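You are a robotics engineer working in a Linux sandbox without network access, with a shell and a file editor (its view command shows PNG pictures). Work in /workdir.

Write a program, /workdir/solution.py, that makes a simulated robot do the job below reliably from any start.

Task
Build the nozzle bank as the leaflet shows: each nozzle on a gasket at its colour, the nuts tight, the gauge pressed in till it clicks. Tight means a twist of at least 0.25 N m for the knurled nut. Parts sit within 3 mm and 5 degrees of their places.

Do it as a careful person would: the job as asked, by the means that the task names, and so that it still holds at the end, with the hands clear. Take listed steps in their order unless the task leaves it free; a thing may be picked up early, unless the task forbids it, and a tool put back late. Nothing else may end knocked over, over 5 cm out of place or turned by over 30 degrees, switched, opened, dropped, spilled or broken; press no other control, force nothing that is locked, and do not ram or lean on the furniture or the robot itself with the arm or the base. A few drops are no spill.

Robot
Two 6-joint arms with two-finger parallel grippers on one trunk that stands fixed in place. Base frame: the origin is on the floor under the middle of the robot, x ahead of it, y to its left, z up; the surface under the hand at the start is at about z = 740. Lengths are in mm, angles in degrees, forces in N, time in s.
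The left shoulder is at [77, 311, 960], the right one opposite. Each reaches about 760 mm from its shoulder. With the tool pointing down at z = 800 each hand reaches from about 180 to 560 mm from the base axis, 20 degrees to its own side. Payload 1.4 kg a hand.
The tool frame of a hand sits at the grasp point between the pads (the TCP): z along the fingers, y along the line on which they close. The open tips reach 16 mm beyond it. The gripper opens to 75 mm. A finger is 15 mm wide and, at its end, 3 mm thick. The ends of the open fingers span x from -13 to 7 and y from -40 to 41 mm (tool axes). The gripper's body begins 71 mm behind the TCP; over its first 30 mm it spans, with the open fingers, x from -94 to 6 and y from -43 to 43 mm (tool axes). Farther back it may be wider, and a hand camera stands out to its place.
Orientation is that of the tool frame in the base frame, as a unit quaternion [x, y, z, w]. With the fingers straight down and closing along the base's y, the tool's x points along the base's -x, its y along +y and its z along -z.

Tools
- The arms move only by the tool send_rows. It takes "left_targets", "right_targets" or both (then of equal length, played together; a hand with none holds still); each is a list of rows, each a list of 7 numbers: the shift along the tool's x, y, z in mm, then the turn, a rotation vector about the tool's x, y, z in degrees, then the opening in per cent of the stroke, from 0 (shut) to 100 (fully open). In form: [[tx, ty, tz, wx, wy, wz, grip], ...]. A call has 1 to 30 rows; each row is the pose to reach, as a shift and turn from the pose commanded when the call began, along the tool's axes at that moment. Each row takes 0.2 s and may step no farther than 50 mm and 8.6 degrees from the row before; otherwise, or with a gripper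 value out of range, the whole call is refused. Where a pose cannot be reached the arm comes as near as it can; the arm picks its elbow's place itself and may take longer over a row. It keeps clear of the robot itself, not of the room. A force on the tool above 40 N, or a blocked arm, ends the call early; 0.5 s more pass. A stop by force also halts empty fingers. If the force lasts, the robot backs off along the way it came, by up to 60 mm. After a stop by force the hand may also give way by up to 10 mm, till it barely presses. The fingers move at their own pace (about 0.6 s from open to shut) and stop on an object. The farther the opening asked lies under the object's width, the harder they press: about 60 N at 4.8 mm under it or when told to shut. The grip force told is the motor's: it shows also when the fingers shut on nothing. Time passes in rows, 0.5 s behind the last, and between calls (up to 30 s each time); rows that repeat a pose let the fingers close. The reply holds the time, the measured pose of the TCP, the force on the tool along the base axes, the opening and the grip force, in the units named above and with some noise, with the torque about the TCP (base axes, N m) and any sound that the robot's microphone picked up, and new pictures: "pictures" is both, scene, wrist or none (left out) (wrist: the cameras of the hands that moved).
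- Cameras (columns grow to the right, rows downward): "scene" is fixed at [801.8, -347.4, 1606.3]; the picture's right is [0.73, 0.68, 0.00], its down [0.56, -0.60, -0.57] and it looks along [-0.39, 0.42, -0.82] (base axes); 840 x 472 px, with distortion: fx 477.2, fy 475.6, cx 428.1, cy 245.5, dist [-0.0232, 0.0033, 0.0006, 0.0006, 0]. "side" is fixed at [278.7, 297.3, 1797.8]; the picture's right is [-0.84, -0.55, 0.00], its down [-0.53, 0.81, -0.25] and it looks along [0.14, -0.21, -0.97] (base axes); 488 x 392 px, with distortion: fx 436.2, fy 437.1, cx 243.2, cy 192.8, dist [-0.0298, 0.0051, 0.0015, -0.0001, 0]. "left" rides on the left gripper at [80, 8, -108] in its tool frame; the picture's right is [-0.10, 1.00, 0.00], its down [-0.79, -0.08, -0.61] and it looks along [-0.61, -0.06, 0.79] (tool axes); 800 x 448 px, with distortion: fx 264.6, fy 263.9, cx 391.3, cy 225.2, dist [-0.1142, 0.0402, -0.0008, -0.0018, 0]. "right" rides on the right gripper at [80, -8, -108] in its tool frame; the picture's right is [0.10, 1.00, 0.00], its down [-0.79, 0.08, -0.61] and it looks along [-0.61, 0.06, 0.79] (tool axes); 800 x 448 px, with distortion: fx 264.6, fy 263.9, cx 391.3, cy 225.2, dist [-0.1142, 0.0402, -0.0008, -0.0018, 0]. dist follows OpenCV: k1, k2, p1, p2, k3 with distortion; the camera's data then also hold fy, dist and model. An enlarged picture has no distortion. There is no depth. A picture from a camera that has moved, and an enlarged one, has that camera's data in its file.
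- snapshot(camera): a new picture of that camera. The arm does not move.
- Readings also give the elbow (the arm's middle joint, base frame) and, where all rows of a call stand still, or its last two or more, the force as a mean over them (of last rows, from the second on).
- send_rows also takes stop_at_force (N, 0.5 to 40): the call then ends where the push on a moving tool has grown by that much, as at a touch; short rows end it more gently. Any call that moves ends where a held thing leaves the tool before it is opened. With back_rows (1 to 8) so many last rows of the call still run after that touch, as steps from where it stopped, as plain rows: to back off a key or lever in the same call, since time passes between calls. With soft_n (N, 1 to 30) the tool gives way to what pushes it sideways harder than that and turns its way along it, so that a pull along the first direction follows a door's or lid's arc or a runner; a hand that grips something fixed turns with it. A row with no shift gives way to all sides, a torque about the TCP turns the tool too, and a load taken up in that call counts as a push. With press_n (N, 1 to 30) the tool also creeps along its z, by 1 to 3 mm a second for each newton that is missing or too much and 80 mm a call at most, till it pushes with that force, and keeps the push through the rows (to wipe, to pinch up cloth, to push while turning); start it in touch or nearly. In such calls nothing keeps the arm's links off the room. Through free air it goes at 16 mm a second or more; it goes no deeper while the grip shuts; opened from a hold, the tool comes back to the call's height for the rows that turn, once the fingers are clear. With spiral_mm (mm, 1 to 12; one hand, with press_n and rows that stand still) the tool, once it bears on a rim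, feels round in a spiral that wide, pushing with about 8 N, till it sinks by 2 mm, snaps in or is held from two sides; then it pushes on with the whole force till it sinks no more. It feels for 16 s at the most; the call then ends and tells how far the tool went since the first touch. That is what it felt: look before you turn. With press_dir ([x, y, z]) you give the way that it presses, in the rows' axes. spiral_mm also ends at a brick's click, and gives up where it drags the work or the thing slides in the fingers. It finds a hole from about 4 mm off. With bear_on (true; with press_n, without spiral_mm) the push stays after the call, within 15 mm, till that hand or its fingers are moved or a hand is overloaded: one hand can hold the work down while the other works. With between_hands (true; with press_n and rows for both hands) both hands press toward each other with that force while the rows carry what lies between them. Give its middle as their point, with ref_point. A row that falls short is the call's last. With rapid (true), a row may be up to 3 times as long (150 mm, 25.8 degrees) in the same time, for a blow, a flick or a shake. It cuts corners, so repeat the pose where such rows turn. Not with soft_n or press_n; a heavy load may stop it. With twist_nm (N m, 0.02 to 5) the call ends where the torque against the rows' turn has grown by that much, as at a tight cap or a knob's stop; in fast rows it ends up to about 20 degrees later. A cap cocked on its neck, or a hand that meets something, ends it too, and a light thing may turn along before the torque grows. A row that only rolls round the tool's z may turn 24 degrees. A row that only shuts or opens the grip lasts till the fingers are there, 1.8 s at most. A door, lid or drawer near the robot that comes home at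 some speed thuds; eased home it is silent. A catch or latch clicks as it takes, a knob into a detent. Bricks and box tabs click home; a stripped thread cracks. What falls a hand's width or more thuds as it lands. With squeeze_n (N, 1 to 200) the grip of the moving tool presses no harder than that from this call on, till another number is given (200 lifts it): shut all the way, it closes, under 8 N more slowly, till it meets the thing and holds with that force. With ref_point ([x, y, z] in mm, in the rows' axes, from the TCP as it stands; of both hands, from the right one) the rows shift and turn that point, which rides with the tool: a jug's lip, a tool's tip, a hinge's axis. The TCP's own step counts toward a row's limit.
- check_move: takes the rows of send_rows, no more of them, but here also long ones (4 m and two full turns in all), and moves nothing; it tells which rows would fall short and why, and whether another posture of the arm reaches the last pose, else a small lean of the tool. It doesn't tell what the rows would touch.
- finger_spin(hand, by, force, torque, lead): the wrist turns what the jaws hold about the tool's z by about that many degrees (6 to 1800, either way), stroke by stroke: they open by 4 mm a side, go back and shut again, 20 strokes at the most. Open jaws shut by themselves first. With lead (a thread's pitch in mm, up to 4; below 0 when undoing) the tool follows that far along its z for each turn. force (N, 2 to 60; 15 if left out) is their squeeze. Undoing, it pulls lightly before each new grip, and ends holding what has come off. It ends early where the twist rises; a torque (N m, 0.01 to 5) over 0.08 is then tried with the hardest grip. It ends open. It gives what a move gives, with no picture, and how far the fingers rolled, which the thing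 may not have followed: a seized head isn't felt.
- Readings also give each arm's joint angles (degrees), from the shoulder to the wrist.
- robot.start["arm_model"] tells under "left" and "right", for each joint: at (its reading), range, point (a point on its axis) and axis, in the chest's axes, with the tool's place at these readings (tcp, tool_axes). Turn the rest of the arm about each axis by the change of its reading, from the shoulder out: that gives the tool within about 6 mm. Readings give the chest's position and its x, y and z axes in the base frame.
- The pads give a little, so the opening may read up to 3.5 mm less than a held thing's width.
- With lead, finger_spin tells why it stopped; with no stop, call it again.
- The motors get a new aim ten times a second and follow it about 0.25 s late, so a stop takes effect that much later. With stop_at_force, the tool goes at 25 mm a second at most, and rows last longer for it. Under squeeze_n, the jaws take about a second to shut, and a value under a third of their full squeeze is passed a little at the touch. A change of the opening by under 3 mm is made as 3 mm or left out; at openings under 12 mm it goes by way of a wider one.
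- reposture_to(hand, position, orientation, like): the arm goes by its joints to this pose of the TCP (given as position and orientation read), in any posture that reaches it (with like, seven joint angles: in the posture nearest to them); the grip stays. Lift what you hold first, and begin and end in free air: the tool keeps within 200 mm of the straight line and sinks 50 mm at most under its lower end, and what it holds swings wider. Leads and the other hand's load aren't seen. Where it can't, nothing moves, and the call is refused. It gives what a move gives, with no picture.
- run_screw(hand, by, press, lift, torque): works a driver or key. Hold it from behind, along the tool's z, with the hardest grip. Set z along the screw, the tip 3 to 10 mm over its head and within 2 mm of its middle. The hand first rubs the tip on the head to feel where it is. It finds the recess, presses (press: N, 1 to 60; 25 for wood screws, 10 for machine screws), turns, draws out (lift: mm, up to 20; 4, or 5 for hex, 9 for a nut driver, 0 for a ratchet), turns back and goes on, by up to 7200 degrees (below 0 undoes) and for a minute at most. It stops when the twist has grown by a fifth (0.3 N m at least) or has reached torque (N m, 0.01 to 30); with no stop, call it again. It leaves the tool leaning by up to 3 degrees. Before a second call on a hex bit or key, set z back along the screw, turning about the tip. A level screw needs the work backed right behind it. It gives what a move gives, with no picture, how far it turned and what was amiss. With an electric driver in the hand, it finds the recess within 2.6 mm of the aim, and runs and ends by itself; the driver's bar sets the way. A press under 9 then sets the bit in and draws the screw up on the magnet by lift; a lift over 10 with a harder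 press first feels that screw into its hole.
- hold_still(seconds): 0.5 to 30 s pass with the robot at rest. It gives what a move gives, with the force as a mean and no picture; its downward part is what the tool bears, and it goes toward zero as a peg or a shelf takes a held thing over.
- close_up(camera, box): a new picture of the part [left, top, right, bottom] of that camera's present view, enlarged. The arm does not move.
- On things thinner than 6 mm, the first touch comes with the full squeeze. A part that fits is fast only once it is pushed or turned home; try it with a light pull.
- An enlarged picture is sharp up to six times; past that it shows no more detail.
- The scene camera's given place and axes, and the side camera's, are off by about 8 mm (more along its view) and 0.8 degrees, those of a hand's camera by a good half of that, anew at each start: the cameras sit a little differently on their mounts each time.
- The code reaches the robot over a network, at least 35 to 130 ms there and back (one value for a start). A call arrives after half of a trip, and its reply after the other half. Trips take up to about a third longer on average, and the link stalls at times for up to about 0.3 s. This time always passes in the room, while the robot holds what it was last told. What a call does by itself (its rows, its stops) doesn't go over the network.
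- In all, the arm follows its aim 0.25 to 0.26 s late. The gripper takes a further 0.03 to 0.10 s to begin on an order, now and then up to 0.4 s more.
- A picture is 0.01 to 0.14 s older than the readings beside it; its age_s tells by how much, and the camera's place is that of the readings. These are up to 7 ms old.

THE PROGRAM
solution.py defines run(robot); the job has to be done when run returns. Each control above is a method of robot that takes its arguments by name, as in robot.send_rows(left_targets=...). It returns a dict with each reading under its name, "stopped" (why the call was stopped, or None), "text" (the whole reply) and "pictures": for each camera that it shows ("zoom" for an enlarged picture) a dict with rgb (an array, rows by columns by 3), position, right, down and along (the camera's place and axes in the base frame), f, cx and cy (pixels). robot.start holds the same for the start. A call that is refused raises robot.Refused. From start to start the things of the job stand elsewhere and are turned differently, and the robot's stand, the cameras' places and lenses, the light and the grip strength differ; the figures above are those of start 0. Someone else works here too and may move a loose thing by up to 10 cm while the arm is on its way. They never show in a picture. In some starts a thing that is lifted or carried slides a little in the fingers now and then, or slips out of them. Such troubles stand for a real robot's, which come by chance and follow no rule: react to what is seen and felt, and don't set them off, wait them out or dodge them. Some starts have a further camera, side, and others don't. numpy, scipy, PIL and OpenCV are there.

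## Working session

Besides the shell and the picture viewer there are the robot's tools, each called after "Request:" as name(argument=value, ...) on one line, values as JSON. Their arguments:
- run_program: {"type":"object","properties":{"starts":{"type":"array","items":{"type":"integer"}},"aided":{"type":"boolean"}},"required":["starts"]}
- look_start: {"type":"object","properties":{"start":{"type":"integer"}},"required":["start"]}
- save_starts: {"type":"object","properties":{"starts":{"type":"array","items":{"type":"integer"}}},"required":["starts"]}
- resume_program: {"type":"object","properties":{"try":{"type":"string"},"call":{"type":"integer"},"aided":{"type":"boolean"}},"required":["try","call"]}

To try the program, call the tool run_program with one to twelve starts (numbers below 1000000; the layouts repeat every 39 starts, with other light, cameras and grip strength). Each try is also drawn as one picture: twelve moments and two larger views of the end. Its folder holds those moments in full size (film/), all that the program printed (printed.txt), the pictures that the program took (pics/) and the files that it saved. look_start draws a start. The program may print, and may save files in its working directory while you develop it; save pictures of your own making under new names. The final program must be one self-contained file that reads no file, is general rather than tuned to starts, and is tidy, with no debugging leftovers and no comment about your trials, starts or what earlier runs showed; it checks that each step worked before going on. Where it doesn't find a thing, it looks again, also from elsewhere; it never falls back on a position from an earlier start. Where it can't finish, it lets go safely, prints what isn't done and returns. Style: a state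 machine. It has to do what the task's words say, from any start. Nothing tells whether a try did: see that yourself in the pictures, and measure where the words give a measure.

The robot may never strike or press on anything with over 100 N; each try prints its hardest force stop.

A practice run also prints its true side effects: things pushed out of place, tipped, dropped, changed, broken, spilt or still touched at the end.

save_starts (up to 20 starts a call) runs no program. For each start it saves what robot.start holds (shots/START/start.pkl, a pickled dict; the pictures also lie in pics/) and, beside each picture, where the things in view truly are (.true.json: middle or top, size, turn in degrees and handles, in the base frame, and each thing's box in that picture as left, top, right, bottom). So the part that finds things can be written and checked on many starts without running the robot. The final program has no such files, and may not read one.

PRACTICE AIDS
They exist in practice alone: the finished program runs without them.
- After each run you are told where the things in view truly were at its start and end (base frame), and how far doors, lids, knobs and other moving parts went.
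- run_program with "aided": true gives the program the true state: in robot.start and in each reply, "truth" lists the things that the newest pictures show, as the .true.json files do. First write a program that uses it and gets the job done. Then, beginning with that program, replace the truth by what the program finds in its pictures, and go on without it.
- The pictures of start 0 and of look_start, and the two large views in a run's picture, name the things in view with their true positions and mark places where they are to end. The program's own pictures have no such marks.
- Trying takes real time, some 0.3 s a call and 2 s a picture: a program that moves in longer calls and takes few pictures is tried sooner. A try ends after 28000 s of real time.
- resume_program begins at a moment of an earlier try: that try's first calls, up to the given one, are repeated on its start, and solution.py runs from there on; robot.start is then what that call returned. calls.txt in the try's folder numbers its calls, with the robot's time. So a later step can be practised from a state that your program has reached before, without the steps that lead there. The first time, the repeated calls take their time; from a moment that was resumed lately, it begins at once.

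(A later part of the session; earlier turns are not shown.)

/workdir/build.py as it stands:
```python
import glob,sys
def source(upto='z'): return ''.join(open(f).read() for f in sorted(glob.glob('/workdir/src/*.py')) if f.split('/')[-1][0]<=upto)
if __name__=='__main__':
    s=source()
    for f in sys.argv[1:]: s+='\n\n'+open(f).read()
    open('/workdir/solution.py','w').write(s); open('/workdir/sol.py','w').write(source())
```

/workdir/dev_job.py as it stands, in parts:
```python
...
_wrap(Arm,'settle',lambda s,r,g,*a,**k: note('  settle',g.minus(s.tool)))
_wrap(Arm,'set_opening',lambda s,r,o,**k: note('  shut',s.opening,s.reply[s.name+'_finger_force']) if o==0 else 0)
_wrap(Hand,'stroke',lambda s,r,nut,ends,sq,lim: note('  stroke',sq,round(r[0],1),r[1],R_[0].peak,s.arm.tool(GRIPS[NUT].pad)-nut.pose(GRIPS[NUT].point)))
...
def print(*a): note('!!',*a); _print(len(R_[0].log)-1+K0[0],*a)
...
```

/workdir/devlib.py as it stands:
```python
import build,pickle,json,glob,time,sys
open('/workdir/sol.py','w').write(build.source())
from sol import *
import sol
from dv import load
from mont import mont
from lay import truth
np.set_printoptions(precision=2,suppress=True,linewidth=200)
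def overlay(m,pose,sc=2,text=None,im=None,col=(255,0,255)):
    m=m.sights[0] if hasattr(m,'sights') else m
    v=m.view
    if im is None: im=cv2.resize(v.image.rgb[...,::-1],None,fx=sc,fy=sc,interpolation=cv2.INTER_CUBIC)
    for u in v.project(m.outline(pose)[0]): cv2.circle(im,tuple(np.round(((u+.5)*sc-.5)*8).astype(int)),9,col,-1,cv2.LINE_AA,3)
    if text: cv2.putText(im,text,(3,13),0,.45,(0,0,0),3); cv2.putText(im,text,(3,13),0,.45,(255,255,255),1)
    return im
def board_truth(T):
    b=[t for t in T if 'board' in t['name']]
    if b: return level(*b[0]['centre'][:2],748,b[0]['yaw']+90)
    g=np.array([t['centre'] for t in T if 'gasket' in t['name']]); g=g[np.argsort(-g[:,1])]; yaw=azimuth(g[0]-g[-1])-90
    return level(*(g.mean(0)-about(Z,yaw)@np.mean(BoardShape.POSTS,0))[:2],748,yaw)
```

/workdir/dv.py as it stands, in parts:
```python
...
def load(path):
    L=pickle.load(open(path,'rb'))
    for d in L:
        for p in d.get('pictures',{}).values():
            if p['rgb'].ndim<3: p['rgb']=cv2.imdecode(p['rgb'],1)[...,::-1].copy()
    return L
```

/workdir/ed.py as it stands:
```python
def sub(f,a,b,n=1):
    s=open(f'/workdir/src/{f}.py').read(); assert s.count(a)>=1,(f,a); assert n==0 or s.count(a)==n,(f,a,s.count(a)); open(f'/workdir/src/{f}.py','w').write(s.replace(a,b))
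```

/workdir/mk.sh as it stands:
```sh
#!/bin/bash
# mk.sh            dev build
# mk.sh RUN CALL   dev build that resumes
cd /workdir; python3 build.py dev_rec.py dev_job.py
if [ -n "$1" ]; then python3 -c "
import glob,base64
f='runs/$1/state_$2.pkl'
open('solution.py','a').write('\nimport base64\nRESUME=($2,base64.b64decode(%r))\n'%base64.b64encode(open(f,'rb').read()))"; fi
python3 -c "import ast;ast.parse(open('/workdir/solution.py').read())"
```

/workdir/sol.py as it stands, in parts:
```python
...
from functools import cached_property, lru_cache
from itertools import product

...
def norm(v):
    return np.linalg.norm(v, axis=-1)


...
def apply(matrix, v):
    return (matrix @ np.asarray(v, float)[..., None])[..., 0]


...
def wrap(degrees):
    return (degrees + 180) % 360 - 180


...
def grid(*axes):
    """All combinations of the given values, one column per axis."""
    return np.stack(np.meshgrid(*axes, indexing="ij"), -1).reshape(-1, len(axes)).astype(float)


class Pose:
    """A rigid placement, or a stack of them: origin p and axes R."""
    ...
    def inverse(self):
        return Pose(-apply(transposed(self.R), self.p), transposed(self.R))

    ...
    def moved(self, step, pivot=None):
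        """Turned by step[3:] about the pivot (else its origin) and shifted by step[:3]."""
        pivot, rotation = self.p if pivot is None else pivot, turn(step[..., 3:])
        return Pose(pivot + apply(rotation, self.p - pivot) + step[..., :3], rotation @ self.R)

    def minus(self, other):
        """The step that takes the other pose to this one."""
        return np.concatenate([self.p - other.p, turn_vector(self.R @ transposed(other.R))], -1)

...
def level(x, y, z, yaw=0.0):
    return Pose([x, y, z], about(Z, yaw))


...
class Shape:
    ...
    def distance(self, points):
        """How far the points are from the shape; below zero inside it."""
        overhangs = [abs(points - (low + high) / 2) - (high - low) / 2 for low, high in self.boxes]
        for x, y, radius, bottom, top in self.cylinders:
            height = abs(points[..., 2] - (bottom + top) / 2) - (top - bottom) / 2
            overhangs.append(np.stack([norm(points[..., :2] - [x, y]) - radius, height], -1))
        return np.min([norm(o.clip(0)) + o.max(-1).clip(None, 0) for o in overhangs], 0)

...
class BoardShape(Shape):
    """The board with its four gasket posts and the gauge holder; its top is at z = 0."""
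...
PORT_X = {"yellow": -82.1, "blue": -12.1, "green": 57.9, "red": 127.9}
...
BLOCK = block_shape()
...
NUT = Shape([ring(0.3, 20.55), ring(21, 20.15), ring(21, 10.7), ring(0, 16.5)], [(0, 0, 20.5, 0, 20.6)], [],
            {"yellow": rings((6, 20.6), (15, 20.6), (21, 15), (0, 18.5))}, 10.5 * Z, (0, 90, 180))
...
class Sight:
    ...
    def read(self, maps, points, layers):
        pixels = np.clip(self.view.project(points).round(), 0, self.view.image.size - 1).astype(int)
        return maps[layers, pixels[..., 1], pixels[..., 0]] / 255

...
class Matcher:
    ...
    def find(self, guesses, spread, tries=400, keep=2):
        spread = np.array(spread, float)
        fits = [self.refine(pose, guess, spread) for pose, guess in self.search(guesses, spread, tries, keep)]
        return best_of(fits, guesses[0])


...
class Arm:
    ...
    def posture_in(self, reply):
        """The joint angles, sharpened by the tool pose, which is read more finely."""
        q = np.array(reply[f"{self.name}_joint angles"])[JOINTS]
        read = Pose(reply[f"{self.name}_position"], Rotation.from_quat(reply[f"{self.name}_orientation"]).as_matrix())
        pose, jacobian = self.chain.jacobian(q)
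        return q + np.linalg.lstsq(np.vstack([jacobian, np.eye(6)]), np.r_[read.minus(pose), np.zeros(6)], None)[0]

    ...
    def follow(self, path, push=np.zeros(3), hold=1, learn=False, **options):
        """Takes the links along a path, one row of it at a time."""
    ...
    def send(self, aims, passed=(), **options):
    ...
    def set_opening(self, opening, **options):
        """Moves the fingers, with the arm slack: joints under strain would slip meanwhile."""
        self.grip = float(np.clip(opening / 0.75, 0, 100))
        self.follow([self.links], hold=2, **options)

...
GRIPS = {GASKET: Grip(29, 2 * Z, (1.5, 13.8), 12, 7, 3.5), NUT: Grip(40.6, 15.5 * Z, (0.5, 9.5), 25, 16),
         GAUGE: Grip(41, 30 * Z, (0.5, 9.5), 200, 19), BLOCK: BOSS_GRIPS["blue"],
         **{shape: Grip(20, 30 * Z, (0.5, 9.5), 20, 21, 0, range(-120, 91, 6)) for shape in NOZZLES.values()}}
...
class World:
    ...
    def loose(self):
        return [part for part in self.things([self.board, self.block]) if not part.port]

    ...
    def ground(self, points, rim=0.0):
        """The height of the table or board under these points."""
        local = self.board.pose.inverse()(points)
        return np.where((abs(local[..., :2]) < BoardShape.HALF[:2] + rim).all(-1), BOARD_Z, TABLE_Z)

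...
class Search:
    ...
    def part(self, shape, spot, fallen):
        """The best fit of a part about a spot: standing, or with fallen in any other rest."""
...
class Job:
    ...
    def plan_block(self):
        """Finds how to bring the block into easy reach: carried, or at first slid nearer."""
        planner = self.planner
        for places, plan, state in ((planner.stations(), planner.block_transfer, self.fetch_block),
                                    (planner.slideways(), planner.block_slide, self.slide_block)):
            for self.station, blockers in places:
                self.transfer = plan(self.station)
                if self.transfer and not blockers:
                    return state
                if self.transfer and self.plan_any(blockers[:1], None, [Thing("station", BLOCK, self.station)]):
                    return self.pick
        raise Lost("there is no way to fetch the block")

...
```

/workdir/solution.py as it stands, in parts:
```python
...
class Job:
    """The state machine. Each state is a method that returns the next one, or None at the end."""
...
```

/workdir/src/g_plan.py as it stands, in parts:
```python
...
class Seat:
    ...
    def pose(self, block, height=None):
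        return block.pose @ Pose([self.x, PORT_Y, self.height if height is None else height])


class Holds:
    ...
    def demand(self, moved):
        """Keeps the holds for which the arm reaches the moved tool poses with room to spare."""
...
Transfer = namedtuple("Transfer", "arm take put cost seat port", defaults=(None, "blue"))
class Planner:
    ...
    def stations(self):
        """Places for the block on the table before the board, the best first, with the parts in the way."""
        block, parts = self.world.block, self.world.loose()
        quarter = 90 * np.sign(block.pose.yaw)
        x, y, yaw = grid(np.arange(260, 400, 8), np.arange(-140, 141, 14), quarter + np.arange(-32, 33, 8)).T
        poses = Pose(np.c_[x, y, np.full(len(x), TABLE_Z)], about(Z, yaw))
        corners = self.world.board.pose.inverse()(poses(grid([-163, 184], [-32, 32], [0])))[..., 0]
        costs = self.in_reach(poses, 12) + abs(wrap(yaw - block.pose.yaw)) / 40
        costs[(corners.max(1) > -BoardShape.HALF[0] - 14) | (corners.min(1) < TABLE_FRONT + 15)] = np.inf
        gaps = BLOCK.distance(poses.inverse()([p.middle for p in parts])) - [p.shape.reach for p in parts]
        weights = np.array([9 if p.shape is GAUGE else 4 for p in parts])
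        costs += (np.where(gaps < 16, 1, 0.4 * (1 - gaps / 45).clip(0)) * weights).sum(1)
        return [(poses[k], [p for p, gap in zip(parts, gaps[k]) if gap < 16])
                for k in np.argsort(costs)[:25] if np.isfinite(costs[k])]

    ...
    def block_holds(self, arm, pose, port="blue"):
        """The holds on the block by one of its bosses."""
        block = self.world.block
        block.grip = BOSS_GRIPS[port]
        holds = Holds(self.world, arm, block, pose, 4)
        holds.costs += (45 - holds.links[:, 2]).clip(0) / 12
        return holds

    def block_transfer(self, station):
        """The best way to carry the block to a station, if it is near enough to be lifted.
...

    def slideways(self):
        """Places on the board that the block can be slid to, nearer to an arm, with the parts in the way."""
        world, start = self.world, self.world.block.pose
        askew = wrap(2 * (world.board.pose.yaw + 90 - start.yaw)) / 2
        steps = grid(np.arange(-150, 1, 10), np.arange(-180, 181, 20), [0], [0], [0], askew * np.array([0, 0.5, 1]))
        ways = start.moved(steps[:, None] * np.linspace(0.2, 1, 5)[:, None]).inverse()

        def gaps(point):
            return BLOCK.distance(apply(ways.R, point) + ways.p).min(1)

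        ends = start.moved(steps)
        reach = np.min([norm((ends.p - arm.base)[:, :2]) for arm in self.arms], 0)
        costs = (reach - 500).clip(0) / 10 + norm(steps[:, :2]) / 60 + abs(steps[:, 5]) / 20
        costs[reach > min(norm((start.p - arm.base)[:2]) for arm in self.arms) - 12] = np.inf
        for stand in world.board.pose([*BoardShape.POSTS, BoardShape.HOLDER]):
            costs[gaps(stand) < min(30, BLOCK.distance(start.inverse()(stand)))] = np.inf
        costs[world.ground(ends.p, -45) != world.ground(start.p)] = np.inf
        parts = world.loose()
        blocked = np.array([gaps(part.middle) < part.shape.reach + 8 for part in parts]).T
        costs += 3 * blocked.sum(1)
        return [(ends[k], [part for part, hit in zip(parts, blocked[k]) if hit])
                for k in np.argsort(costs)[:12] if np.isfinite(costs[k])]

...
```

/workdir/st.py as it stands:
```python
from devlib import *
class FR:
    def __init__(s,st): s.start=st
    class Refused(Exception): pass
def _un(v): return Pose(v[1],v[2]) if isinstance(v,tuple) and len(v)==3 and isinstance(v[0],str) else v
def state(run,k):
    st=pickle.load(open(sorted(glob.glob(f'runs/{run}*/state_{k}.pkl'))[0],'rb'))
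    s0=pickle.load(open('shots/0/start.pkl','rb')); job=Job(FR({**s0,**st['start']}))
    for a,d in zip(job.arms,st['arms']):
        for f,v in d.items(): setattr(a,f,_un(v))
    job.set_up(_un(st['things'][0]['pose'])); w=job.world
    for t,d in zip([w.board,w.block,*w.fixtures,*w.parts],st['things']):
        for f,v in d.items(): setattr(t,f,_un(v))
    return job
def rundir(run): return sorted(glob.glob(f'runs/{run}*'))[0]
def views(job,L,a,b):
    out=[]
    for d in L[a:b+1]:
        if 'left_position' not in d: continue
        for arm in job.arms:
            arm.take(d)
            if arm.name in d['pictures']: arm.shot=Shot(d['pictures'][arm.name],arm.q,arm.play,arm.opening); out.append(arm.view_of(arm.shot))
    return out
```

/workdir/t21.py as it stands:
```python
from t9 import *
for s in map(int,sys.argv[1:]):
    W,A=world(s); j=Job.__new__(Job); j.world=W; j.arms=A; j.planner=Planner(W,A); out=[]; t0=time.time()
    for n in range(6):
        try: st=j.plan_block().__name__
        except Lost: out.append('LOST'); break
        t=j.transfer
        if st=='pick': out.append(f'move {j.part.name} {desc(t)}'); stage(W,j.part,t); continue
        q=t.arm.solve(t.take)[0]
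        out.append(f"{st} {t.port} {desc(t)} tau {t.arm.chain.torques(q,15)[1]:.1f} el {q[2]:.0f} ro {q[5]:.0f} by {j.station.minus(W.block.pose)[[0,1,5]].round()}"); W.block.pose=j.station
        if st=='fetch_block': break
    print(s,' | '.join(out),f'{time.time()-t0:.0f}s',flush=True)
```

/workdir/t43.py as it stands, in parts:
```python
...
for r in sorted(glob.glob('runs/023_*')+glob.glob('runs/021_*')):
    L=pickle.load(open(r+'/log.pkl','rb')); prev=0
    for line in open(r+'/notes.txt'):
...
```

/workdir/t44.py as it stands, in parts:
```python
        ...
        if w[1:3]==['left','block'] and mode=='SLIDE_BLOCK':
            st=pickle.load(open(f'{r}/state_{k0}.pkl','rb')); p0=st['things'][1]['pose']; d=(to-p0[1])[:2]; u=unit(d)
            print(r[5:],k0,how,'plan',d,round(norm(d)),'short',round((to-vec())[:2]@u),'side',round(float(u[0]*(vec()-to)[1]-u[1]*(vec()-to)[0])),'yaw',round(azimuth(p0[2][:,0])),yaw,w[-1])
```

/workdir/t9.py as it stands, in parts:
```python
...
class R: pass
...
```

```bash
cd /workdir && python3 - <<'E'
from ed import sub
sub('d_arm','''        """Moves the fingers, with the arm slack: joints under strain would slip meanwhile."""
        self.grip = float(np.clip(opening / 0.75, 0, 100))
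        self.follow([self.links], hold=2, **options)

    def release(self, opening):
        """Opens the fingers, after taking out the strain that would make the hand spring aside."""
        self.follow([self.links])
        self.set_opening(opening)
''','''        """Moves the fingers, after taking out the strain that would make the hand slip or spring aside."""
        self.follow([self.links])
        self.grip = float(np.clip(opening / 0.75, 0, 100))
        self.send(np.tile(self.aim, (3, 1)), **options)
''')
sub('h_skills','arm.release(thing.grip.opening)','arm.set_opening(thing.grip.opening)')
sub('h_skills','arm.release(GRIPS[NUT].opening)','arm.set_opening(GRIPS[NUT].opening)')
E
grep -n release src/*; for r in runs/026_*; do echo "== $r"; grep -E "BLOCK|round .* block|  to |left block|lifted|not slide" $r/notes.txt | cut -c1-150; done
```

```text
== runs/026_start14
38 SLIDE_BLOCK 
45   round left block 20 [-1.1 -0.3  1.2]
46   to [573.9 252.8 749.5] 90
51   left block [592.1 246.9 749.9] 100
51 SLIDE_BLOCK 
56   round left block 0 [-1.  -1.   0.4]
57   to [572.1 306.9 749.9] 90
62   left block [580.2 318.3 747.8] 93
62 FETCH_BLOCK 
69   round left block 24 [-1.4  0.9  0.9]
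70   to [300.   0. 740.] 90
73   lifted 817.5 [574.8 316.3 802.1] 1.7 [ -2.2  49.3  61.8  48.3  74.5 -39.4] 17.78298843157479
82   left block [298.7  -8.7 740.4] 89
== runs/026_start15
38 SLIDE_BLOCK 
47   round left block 24 [-2.4  0.5  2.2]
48   to [570.5 218.9 749.4] -89
54   left block [587.8 212.3 749.8] -79
54 SLIDE_BLOCK 
60   round left block 20 [-0.3 -0.   1.5]
61   to [567.8 272.3 749.8] -89
66   left block [573.4 266.5 747.6] -83
66 FETCH_BLOCK 
74   round left block 25 [-0.4  0.9  0.3]
75   to [292.  98. 740.] -82
78   lifted 817.0 [571.4 268.5 802.1] 0.8 [  0.6  51.8  56.3  51.6  73.3 -38.1] 17.521259926481868
86   left block [297.   93.8 740.5] -82
== runs/026_start17
38 SLIDE_BLOCK 
48   round left block 40 [1.5 1.4 1.1]
49   to [571.7  80.8 748.9] -89
55   left block [588.9  66.1 749.2] -77
68 SLIDE_BLOCK gasket
75   round left block 20 [0.6 0.6 0.4]
76   to [568.9  86.1 749.2] -91
81   left block [588.2  89.3 749.3] -82
81 SLIDE_BLOCK gasket
91   round left block 20 [-2.1 -0.1  1.5]
92   to [568.2  89.3 749.3] -91
97   left block [586.6  87.8 749.1] -82
97 !! Setback: the block does not slide
99 SLIDE_BLOCK gasket
107   round left block 20 [-1.1 -0.1  1.3]
108   to [566.6  87.8 749.1] -91
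113   left block [585.9  86.4 749.3] -82
113 !! Setback: the block does not slide
== runs/026_start26
38 SLIDE_BLOCK 
47   round left block 28 [-1.8  0.9  2.2]
48   to [566.4 116.8 749.2] -89
54   left block [569.5 109.5 748.6] -88
== runs/026_start28
38 SLIDE_BLOCK 
52   round left block 24 [-2.3  0.2  1.6]
53   to [561.6  81.5 749.2] -90
58   left block [569.6  73.5 749. ] -88
58 SLIDE_BLOCK 
67   round left block 20 [-2.4 -0.5  1.4]
68   to [559.6  93.5 749. ] -88
73   left block [565.1  82.4 749.6] -87
186 SLIDE_BLOCK yellow nozzle
193   round left block 20 [-0.4  0.1  1.1]
194   to [555.8 141.4 748.6] -87
199   left block [557.9 132.  749.2] -88
199 FETCH_BLOCK yellow nozzle
206   round left block 28 [0.4 0.8 0.8]
207   to [308. -14. 740.] -90
210   lifted 823.5 [554.5 134.  807.2] 1.2 [ 16.7  49.2  61.1  43.6  82.6 -17.1] 17.816856745672887
218   left block [310.  -16.5 739.9] -90
== runs/026_start5
38 SLIDE_BLOCK 
43   round left block 16 [-0.8 -1.3  0.8]
44   to [550.5 118.7 749.3] -89
51   left block [556.  114.4 750.5] -88
51 FETCH_BLOCK 
55   round left block 24 [ 1.7 -1.2  0.5]
56   to [308. -70. 740.] -90
59   lifted 817.5 [552.  117.2 803.9] 1.4 [ 14.8  50.2  60.3  49.2  79.3 -22.8] 17.44030859471161
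67   left block [310.  -69.7 740.2] -90
== runs/026_start6
38 FETCH_BLOCK 
44   round left block 20 [ 1.8 -0.1  0.4]
45   to [300.  98. 740.] 98
48   lifted 817.0 [566.4 278.1 802.5] 2.0 [  3.3  59.7  41.6  72.   71.7 -62.2] 17.70072195443222
56   left block [301.2  92.7 740.3] 98
== runs/026_start8
38 SLIDE_BLOCK 
43   round left block 20 [ 0.2 -0.   0.9]
44   to [545.  151.6 749.8] 86
50   left block [563.6 155.9 749.6] 102
50 FETCH_BLOCK 
56   round left block 24 [1.2 0.3 1.2]
57   to [308.  98. 740.] 98
60   lifted 817.0 [565.3 152.4 803.2] 1.2 [ 17.2  47.   64.7  42.2  80.6 -17.7] 17.42513445826221
68   left block [312.   84.9 740.8] 97
```

```bash
cd /workdir && cat > t48.py <<'E'
from st import *
np.set_printoptions(precision=0,suppress=True)
for r in sorted(glob.glob('runs/02[136]_*')):
    mode=None; ev=[]
    for line in open(r+'/notes.txt'):
        w=line.split()
        if len(w)<2: continue
        if w[1] in('SLIDE_BLOCK','FETCH_BLOCK'): mode=w[1]; k0=int(w[0])
        vec=lambda: np.array(line[line.find('[')+1:line.find(']')].split(),float)
        if w[1]=='round': arm,lean=w[2],w[4]
        if w[1]=='to': to=vec(); yaw=float(w[-1]); k1=int(w[0])
        if w[1:3]==['left','block'] and mode=='SLIDE_BLOCK': ev.append((k0,k1,int(w[0]),arm,lean,to,yaw,vec(),float(w[-1])))
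    if not ev: continue
    L=pickle.load(open(r+'/log.pkl','rb'))
    for k0,k1,k2,arm,lean,to,yaw,got,gyaw in ev:
        b=_b=Pose(*pickle.load(open(f'{r}/state_{k0}.pkl','rb'))['things'][1]['pose'][1:])
        tp=lambda k: Pose(L[k][arm+'_position'],Rotation.from_quat(L[k][arm+'_orientation']).as_matrix())
        ke=max(k for k in range(k1,k2) if L[k].get(arm+'_finger_force',0)>20)
        t0,t1=tp(k1),tp(ke); port=min(PORT_X,key=lambda c:abs(b.inverse()(t0.p)[0]-PORT_X[c])); pt=[PORT_X[port],4.4,0]
        e=level(*got,gyaw); pl=level(*to,yaw); loc=lambda v:(b.R.T@v)[:2]
        print(r[5:],k0,arm,lean,port,'boss plan',loc(pl(pt)-b(pt)),'got',loc(e(pt)-b(pt)),'yaw plan %.0f got %.0f tool %.0f'%(wrap(yaw-b.yaw),wrap(gyaw-b.yaw),t1.minus(t0)[5]),'free %.0f'%np.degrees(loc(e(pt)-b(pt))[1]/(pt[0]+np.sign(pt[0])*162)),'calls',ke-k1)
    del L
E
python3 t48.py
```

```text
021_start0 38 left 28 blue boss plan [ -8. -56.] got [ -4. -38.] yaw plan 14 got 13 tool 13 free 13 calls 1
021_start11 60 left 40 blue boss plan [-94. -84.] got [-73. -75.] yaw plan -9 got -5 tool -12 free 25 calls 2
021_start17 38 left 44 blue boss plan [-63. -78.] got [-52. -73.] yaw plan -1 got -1 tool -1 free 24 calls 2
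021_start17 56 left 28 blue boss plan [-20.  -9.] got [0. 0.] yaw plan -2 got -0 tool -2 free -0 calls 1
021_start17 70 left 28 blue boss plan [-20.  -9.] got [0. 0.] yaw plan -2 got -0 tool -2 free -0 calls 1
021_start17 79 left 28 blue boss plan [-20.  -9.] got [-2. -2.] yaw plan -2 got -0 tool -2 free 1 calls 1
021_start17 103 left 24 blue boss plan [-80.   1.] got [-34.  -1.] yaw plan 0 got -2 tool -4 free 0 calls 1
021_start17 117 left 24 blue boss plan [-40.  -1.] got [-5. -1.] yaw plan 0 got -1 tool -2 free 0 calls 1
021_start17 132 left 20 blue boss plan [-40.  -1.] got [-5. -1.] yaw plan -0 got -1 tool -2 free 0 calls 1
021_start17 154 left 20 blue boss plan [-100.   -5.] got [-68.  -1.] yaw plan 1 got 1 tool -2 free 0 calls 2
021_start2 51 right 28 blue boss plan [-49.  85.] got [-41.  76.] yaw plan -0 got -0 tool -0 free -25 calls 2
021_start20 90 left 44 blue boss plan [14. 51.] got [ 2. 48.] yaw plan -14 got -15 tool -16 free -16 calls 1
021_start20 131 left 32 blue boss plan [120.  12.] got [97. 11.] yaw plan -0 got -2 tool -3 free -4 calls 2
021_start20 154 left 20 blue boss plan [80.  4.] got [46.  0.] yaw plan 3 got -1 tool -0 free -0 calls 1
021_start4 51 left 44 blue boss plan [-148.  -76.] got [-127.  -71.] yaw plan -3 got -4 tool -5 free 23 calls 2
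023_start11 62 left 40 blue boss plan [-95. -84.] got [-77. -78.] yaw plan -9 got -5 tool -11 free 26 calls 2
023_start15 38 left 32 blue boss plan [-87. -33.] got [-59. -27.] yaw plan -9 got -3 tool -12 free 9 calls 1
023_start15 48 left 20 blue boss plan [-41.  -4.] got [-7. -1.] yaw plan -3 got -1 tool -4 free 0 calls 1
023_start15 71 left 20 blue boss plan [-20.  -9.] got [ 3. -1.] yaw plan -0 got 4 tool -1 free 0 calls 1
023_start28 38 left 28 blue boss plan [-20. -20.] got [-10. -12.] yaw plan -0 got -0 tool -1 free 4 calls 1
023_start28 50 left 24 blue boss plan [-20. -10.] got [-4. -3.] yaw plan 0 got 0 tool -0 free 1 calls 1
023_start28 65 left 24 blue boss plan [-20. -10.] got [-3. -3.] yaw plan 0 got -1 tool -0 free 1 calls 1
023_start28 89 left 24 blue boss plan [-60. -11.] got [-27.  -6.] yaw plan 1 got -0 tool -1 free 2 calls 1
023_start28 118 left 20 blue boss plan [-120.   -1.] got [-90.   3.] yaw plan -0 got 1 tool -3 free -1 calls 2
023_start3 38 right 24 blue boss plan [61. 79.] got [47. 60.] yaw plan 0 got -4 tool -3 free -20 calls 2
023_start4 53 left 44 blue boss plan [-148.  -76.] got [-114.  -76.] yaw plan -3 got -7 tool -8 free 25 calls 2
023_start7 38 left 32 blue boss plan [ 20. -20.] got [ 0. -7.] yaw plan 0 got 2 tool 2 free 2 calls 1
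023_start7 57 right 28 blue boss plan [ 40. -21.] got [ 13. -17.] yaw plan -2 got 2 tool 2 free 6 calls 1
023_start7 82 right 24 blue boss plan [80. -5.] got [48. -6.] yaw plan -4 got -0 tool -2 free 2 calls 1
023_start9 38 left 32 blue boss plan [-20. -20.] got [ -8. -10.] yaw plan 0 got -1 tool -1 free 3 calls 1
023_start9 51 left 28 blue boss plan [-20. -10.] got [-2. -2.] yaw plan -0 got -0 tool -1 free 1 calls 1
023_start9 79 left 28 blue boss plan [-120.  -12.] got [-80.  -6.] yaw plan -0 got 1 tool -3 free 2 calls 2
026_start14 38 left 20 green boss plan [50. 24.] got [41. 18.] yaw plan -14 got -4 tool -13 free 5 calls 2
026_start14 51 left 0 green boss plan [62. -0.] got [73. -7.] yaw plan -10 got -7 tool -6 free -2 calls 2
026_start15 38 left 24 yellow boss plan [-86. -22.] got [-78. -21.] yaw plan -9 got 1 tool -10 free 5 calls 3
026_start15 54 left 20 blue boss plan [-62.  -6.] got [-56.  -3.] yaw plan -10 got -4 tool -9 free 1 calls 2
026_start17 38 left 40 yellow boss plan [-63. -76.] got [-47. -77.] yaw plan -1 got 11 tool -3 free 18 calls 3
026_start17 68 left 20 yellow boss plan [-20.   5.] got [-22.  12.] yaw plan -14 got -5 tool -10 free -3 calls 2
026_start17 81 left 20 yellow boss plan [-1. -6.] got [ 1. -1.] yaw plan -9 got -0 tool -6 free 0 calls 2
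026_start17 99 left 20 yellow boss plan [-1. -7.] got [ 1. -1.] yaw plan -9 got -0 tool -6 free 0 calls 2
026_start26 38 left 28 yellow boss plan [-60. -19.] got [-53. -18.] yaw plan 0 got 1 tool -0 free 4 calls 3
026_start28 38 left 24 yellow boss plan [-20. -19.] got [-12. -14.] yaw plan -0 got 2 tool 2 free 3 calls 2
026_start28 58 left 20 yellow boss plan [-20.  -9.] got [-9. -5.] yaw plan -0 got 1 tool 1 free 1 calls 2
026_start28 186 left 20 yellow boss plan [-60.  -8.] got [-51.  -4.] yaw plan 0 got -1 tool -1 free 1 calls 2
026_start5 38 left 16 yellow boss plan [-120.    2.] got [-116.    6.] yaw plan 0 got 1 tool -1 free -1 calls 4
026_start8 38 left 20 green boss plan [-4. 60.] got [-2. 57.] yaw plan -0 got 16 tool 3 free 15 calls 3
```

```bash
cd /workdir && python3 - <<'E'
from ed import sub
s=open('src/g_plan.py').read()
a=s.index('    def slideways(self):')
s=s[:a]+'''    def carries(self):
        """Ways to carry the block to a station, the best first: the transfer, the place, and the parts in the way."""
        return ((self.block_transfer(station), station, blockers) for station, blockers in self.stations())

    def slides(self):
        """The same for sliding the block nearer to an arm. Drawn by an outer boss, it swings round its far end."""
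        world, start, ports = self.world, self.world.block.pose, list(PORT_X)
        efforts = [min(self.block_holds(arm, start, port).costs.min(initial=np.inf) for arm in self.arms) for port in ports]
        options = grid(range(len(ports)), np.arange(-150, 1, 10), np.arange(-180, 181, 20), [0])
        chosen, shifts = options[:, 0].astype(int), options[:, 1:]
        x = np.array(list(PORT_X.values()))[chosen]
        swings = np.degrees(shifts @ start.R[:, 1] / (x + 162 * np.sign(x))) * (abs(x) > 20)
        steps = np.c_[shifts, np.outer(swings, Z)][:, None] * np.linspace(0.2, 1, 5)[:, None]
        ways = start.moved(steps, start(np.outer(x, X))[:, None])
        ends, ways = ways[:, -1], ways.inverse()

        def gaps(point):
            return BLOCK.distance(apply(ways.R, point) + ways.p).min(1)

        reach = np.min([norm((ends.p - arm.base)[:, :2]) for arm in self.arms], 0)
        askew = abs(wrap(2 * (world.board.pose.yaw + 90 - ends.yaw))) / 2
        costs = (reach - 500).clip(0) / 10 + norm(shifts) / 60 + askew / 12 + np.array(efforts)[chosen] / 3 + abs(x) / 100
        costs[reach > min(norm((start.p - arm.base)[:2]) for arm in self.arms) - 14] = np.inf
        for stand in world.board.pose([*BoardShape.POSTS, BoardShape.HOLDER]):
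            costs[gaps(stand) < min(27, BLOCK.distance(start.inverse()(stand)))] = np.inf
        costs[world.ground(ends.p, -45) != world.ground(start.p)] = np.inf
        parts = world.loose()
        blocked = np.array([gaps(part.middle) < part.shape.reach + 8 for part in parts]).T
        costs += 3 * blocked.sum(1)
        return ((self.block_slide(ends[k], ports[chosen[k]]), ends[k], list(compress(parts, blocked[k])))
                for k in np.argsort(costs)[:25] if np.isfinite(costs[k]))

    def block_slide(self, end, port):
        """The best way to slide the block to a place by one of its bosses."""
        block, found = self.world.block, []
        move = end @ block.pose.inverse()
        for arm in self.arms:
            holds = self.block_holds(arm, block.pose, port)
            holds.demand(lambda tools: move @ tools)
            if len(holds):
                k = holds.costs.argmin()
                found.append(Transfer(arm, holds.tools[k], move @ holds.tools[k], holds.costs[k], port=port))
        return min(found, key=lambda transfer: transfer.cost, default=None)
'''
open('src/g_plan.py','w').write(s)
sub('g_plan','[p for p, gap in zip(parts, gaps[k]) if gap < 16]','list(compress(parts, gaps[k] < 16))')
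sub('a_base','from itertools import product','from itertools import compress, product')
sub('i_job','''        planner = self.planner
        for places, plan, state in ((planner.stations(), planner.block_transfer, self.fetch_block),
                                    (planner.slideways(), planner.block_slide, self.slide_block)):
            for self.station, blockers in places:
                self.transfer = plan(self.station)
''','''        for moves, state in ((self.planner.carries, self.fetch_block), (self.planner.slides, self.slide_block)):
            for self.transfer, self.station, blockers in moves():
''')
E
python3 -c "import devlib"; (timeout 550 python3 t21.py 0 2 3 4 5 7 8 9 10 11 12 14 > /tmp/a1.txt 2>&1 & sleep 3;  timeout 550 python3 t21.py 15 17 18 20 22 23 26 27 28 > /tmp/a2.txt 2>&1; wait); cat /tmp/a1.txt /tmp/a2.txt
```

```text
0 slide_block yellow l24>24:3.1 tau 21.2 el 52 ro 4 by [-46.  18.  17.] | fetch_block blue l24>24:1.9 tau 19.4 el 75 ro -1 by [-216.  -76.  -27.] 8s
2 move nut r0>0:0.0 | slide_block blue r28>28:4.5 tau 21.5 el 53 ro -5 by [-80. -40.   0.] | fetch_block blue r16>16:0.9 tau 19.0 el 68 ro 43 by [-224.  182.  -10.] 13s
3 slide_block blue r24>24:3.0 tau 21.2 el 53 ro -4 by [-90.  80.   0.] | fetch_block blue l20>20:1.1 tau 18.8 el 77 ro -6 by [-170.   59.    0.] 9s
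4 move yellow nozzle l0>0:0.0 | slide_block blue l40>40:12.0 tau 22.9 el 50 ro 4 by [-90. 160.   0.] | fetch_block blue l24>24:1.4 tau 19.2 el 77 ro 0 by [-230. -235.  -14.] 6s
5 slide_block blue l24>24:2.8 tau 21.0 el 55 ro -1 by [-30.  40.   0.] | fetch_block blue l24>24:1.8 tau 19.1 el 77 ro -14 by [-216. -104.    0.] 11s
7 slide_block blue l28>28:4.0 tau 21.3 el 57 ro 1 by [-30. -40.   0.] | fetch_block blue r24>24:3.6 tau 19.9 el 67 ro 29 by [-206.   50.  -24.] 12s
8 slide_block blue l24>24:3.0 tau 21.2 el 53 ro 4 by [-60.   0.   0.] | fetch_block blue l20>20:2.8 tau 19.2 el 70 ro -33 by [-240.  -62.   11.] 7s
9 slide_block blue l28>28:5.2 tau 21.8 el 49 ro 3 by [-30.  20.   0.] | move yellow nozzle l0>0:0.0 | slide_block blue l20>20:2.2 tau 21.1 el 48 ro 2 by [  0. 120.   0.] | fetch_block blue l24>24:2.3 tau 19.4 el 73 ro -29 by [-263. -197.    0.] 25s
10 slide_block blue l28>28:4.3 tau 21.4 el 55 ro -4 by [-70.  40.   0.] | fetch_block blue l20>20:1.1 tau 18.8 el 76 ro -14 by [-193.   20.    3.] 9s
11 move yellow nozzle l0>0:0.0 | slide_block blue l40>40:11.7 tau 22.8 el 51 ro 4 by [-90.  80.   0.] | fetch_block blue l24>24:2.8 tau 19.7 el 71 ro -1 by [-197. -170.   -1.] 6s
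12 slide_block blue l24>24:3.9 tau 21.6 el 45 ro 4 by [-60.  40.   0.] | fetch_block blue l16>16:2.0 tau 19.4 el 63 ro -37 by [-235. -101.   16.] 7s
14 slide_block yellow l36>36:8.6 tau 22.3 el 54 ro 0 by [-57.  42. -16.] | fetch_block blue l24>24:2.2 tau 19.4 el 72 ro -35 by [-267. -252.    2.] 5s
15 slide_block blue l32>32:6.5 tau 22.0 el 53 ro -4 by [-50. 180.   0.] | fetch_block blue l24>24:4.9 tau 19.9 el 64 ro -42 by [-282. -209.   -2.] 5s
17 slide_block blue l44>44:15.5 tau 23.4 el 47 ro -3 by [-80.  60.   0.] | move yellow nozzle l0>0:0.0 | slide_block blue l24>24:2.8 tau 21.0 el 55 ro 4 by [ 0. 60.  0.] | fetch_block blue l28>28:5.9 tau 20.0 el 69 ro -31 by [-271. -148.   -2.] 18s
18 slide_block blue l20>20:2.5 tau 21.2 el 46 ro 3 by [-20.   0.   0.] | fetch_block blue l28>28:5.6 tau 19.9 el 69 ro -35 by [-273. -158.    0.] 7s
20 slide_block yellow r44>44:18.4 tau 23.8 el 35 ro -15 by [-73. 170. -27.] | slide_block yellow l20>20:1.8 tau 20.8 el 53 ro 1 by [-23.  -5.  -6.] | fetch_block blue l28>28:4.4 tau 19.9 el 72 ro -21 by [-243. -205.   11.] 7s
22 slide_block blue l32>32:6.8 tau 22.1 el 51 ro 3 by [-50.  60.   0.] | fetch_block blue l24>24:3.4 tau 19.9 el 69 ro -1 by [-236.  -42.   -7.] 6s
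23 slide_block green l28>28:4.7 tau 21.6 el 53 ro 1 by [-50.  37.  21.] | fetch_block blue l24>24:1.9 tau 19.4 el 74 ro -4 by [-229. -150.  -27.] 6s
26 slide_block blue l28>28:5.0 tau 21.8 el 50 ro 5 by [-30.  60.   0.] | fetch_block blue l28>28:5.3 tau 19.8 el 72 ro -29 by [-259. -112.   -1.] 7s
27 slide_block green l28>28:5.1 tau 21.8 el 49 ro -3 by [-81.  32.  30.] | fetch_block blue l24>24:2.5 tau 18.8 el 79 ro -14 by [-191.  -60.   -8.] 11s
28 slide_block blue l28>28:5.2 tau 21.8 el 49 ro 3 by [-30.  20.   0.] | move yellow nozzle l0>0:0.0 | slide_block blue l20>20:2.2 tau 21.1 el 48 ro 3 by [ 0. 60.  0.] | fetch_block blue l24>24:3.7 tau 19.9 el 68 ro -23 by [-263. -151.    0.] 23s
```

```bash
cd /workdir && python3 - <<'E'
from ed import sub
sub('g_plan',"""        costs = (reach - 500).clip(0) / 10 + norm(shifts) / 60 + askew / 12 + np.array(efforts)[chosen] / 3 + abs(x) / 100
""","""        costs = (reach - 500).clip(0) / 10 + norm(shifts) / 60 + askew / 12 + (swings / 18) ** 2
        costs += np.array(efforts)[chosen] / 3 + abs(x) / 100
""")
E
ls runs/026_start6/state_*; ./mk.sh 026_start6 56; cat >> solution.py <<'E'
_ch=Job.choose
def _c(s):
    if len(s.steps())<=15: return None
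    return _ch(s)
Job.choose=_c
E
```

```text
runs/026_start6/state_105.pkl
runs/026_start6/state_152.pkl
runs/026_start6/state_202.pkl
runs/026_start6/state_38.pkl
runs/026_start6/state_56.pkl
```

Request:
resume_program(try="026_start6", call=56, aided=true)

```text
start 6: the program ran to its end; ended at 199 s after 38 calls; force stops 0; side effects: none; picture: runs/027_start6/film.png
truly, at the start (base frame, mm): manifold block middle [577.0, 280.0, 778.0], turned 74.0 degrees; white gasket middle [400.0, 273.0, 759.0], turned -90.0 degrees; yellow nozzle middle [460.0, 340.0, 769.0], turned -90.0 degrees; white gasket middle [400.0, 211.0, 759.0], turned -90.0 degrees; blue nozzle middle [347.0, 276.0, 761.0], turned -108.0 degrees; white gasket middle [400.0, 52.0, 759.0], turned -90.0 degrees; green nozzle middle [398.0, 340.0, 769.0], turned -90.0 degrees; white gasket middle [400.0, -10.0, 759.0], turned -90.0 degrees; red nozzle middle [420.0, 448.0, 769.0], turned -141.0 degrees; knurled nut middle [385.0, -161.0, 758.0], turned 77.0 degrees; knurled nut middle [435.0, -223.0, 758.0], turned -10.0 degrees; knurled nut middle [509.0, -157.0, 758.0], turned 11.0 degrees; knurled nut middle [552.0, -234.0, 758.0], turned -89.0 degrees; vacuum gauge middle [308.0, -130.0, 759.0], turned 2.0 degrees; nozzle bank board middle [518.0, 105.0, 754.0], turned -90.0 degrees
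truly, at the end (base frame, mm): manifold block middle [299.0, 96.0, 770.0], turned 97.0 degrees; white gasket middle [280.0, 211.0, 792.0], turned -83.0 degrees; yellow nozzle middle [460.0, 340.0, 769.0], turned -90.0 degrees; white gasket middle [289.0, 142.0, 792.0], turned -81.0 degrees; blue nozzle middle [347.0, 276.0, 761.0], turned -108.0 degrees; white gasket middle [400.0, 52.0, 759.0], turned -90.0 degrees; green nozzle middle [398.0, 340.0, 769.0], turned -90.0 degrees; white gasket middle [400.0, -10.0, 759.0], turned -90.0 degrees; red nozzle middle [420.0, 448.0, 769.0], turned -141.0 degrees; knurled nut middle [385.0, -161.0, 758.0], turned 77.0 degrees; knurled nut middle [435.0, -223.0, 758.0], turned -10.0 degrees; knurled nut middle [509.0, -157.0, 758.0], turned 11.0 degrees; knurled nut middle [552.0, -234.0, 758.0], turned -89.0 degrees; vacuum gauge middle [308.0, -130.0, 759.0], turned 2.0 degrees; gas meter middle [190.0, -685.0, 940.0], turned 180.0 degrees; dust cap middle [255.0, -700.0, 1075.0], turned -180.0 degrees
94 Not done: put on the gasket at the blue port; put on the gasket at the yellow port; put on the red nozzle at the red port; put on the green nozzle at the green port; put on the blue nozzle at the blue port; put on the yellow nozzle at the yellow port; put on the nut at the red port; put on the nut at the green port; put on the nut at the blue port; put on the nut at the yellow port; tighten the nut at the red port; tighten the nut at the green port; tighten the nut at the blue port; tighten the nut at the yellow port; press in the gauge at the gauge port
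```

```bash
cd /workdir; cat runs/027*/notes.txt | cut -c1-150
```

```text
56 PICK gasket
58   fit gasket 0.72 1.00 [ 0.6 -0.1  0.8 -0.  -2.3 -0. ]
60   settle [-0.9  0.1  0.1  0.1  0.   0. ]
61   round left gasket 0 [0.2 0.6 0.2]
63   shut 28.1 13.6
64 FIT gasket
67   fit gasket 0.59 1.00 [-1.4  0.  -0.5  5.  -1.2  0. ]
67   fit block 0.62 0.88 [ 0.1  0.8  0.6  0.2 -0.   0.1]
69   settle [-0.7  0.1  0.2  0.2 -0.1 -0.1]
70   height 51.6
70   insert red True [-0.3 -0.9  1.6]
75   fit block 0.64 0.95 [-1.3 -0.2  0.  -0.   0.  -0.1]
75   fit gasket 0.56 0.90 [-0.1 -0.  -1.3 -0.2  1.1 -0. ]
75   sits gasket red True False
75 PICK gasket
77   fit gasket 0.73 1.00 [ 0.6 -0.6  1.   0.  -2.1 -0. ]
78   settle [ 0.  -0.9 -1.   0.1 -0.  -0.1]
79   round left gasket 0 [-0.2  0.8  0.9]
81   shut 28.1 13.6
82 FIT gasket
85   fit gasket 0.57 1.00 [-1.1  0.1  0.3  3.9 -1.6  0. ]
85   fit block 0.63 0.85 [ 1.4 -0.5 -0.6 -0.2 -0.1  0.1]
88   settle [ 0.  -0.6  0.6  0.   0.1 -0.2]
89   height 50.7
89   insert green True [ 0.3 -0.2  0.7]
94   fit block 0.64 0.93 [-1.   0.3  0.6  0.   0.  -0.2]
94   fit gasket 0.61 0.92 [ 0.   0.4 -0.9 -0.5 -0.1  0. ]
94   sits gasket green True False
94 !! Not done: put on the gasket at the blue port; put on the gasket at the yellow port; put on the red nozzle at the red port; put on the green nozz
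```

```bash
cd /workdir && ./mk.sh
```

```text
(no output)
```

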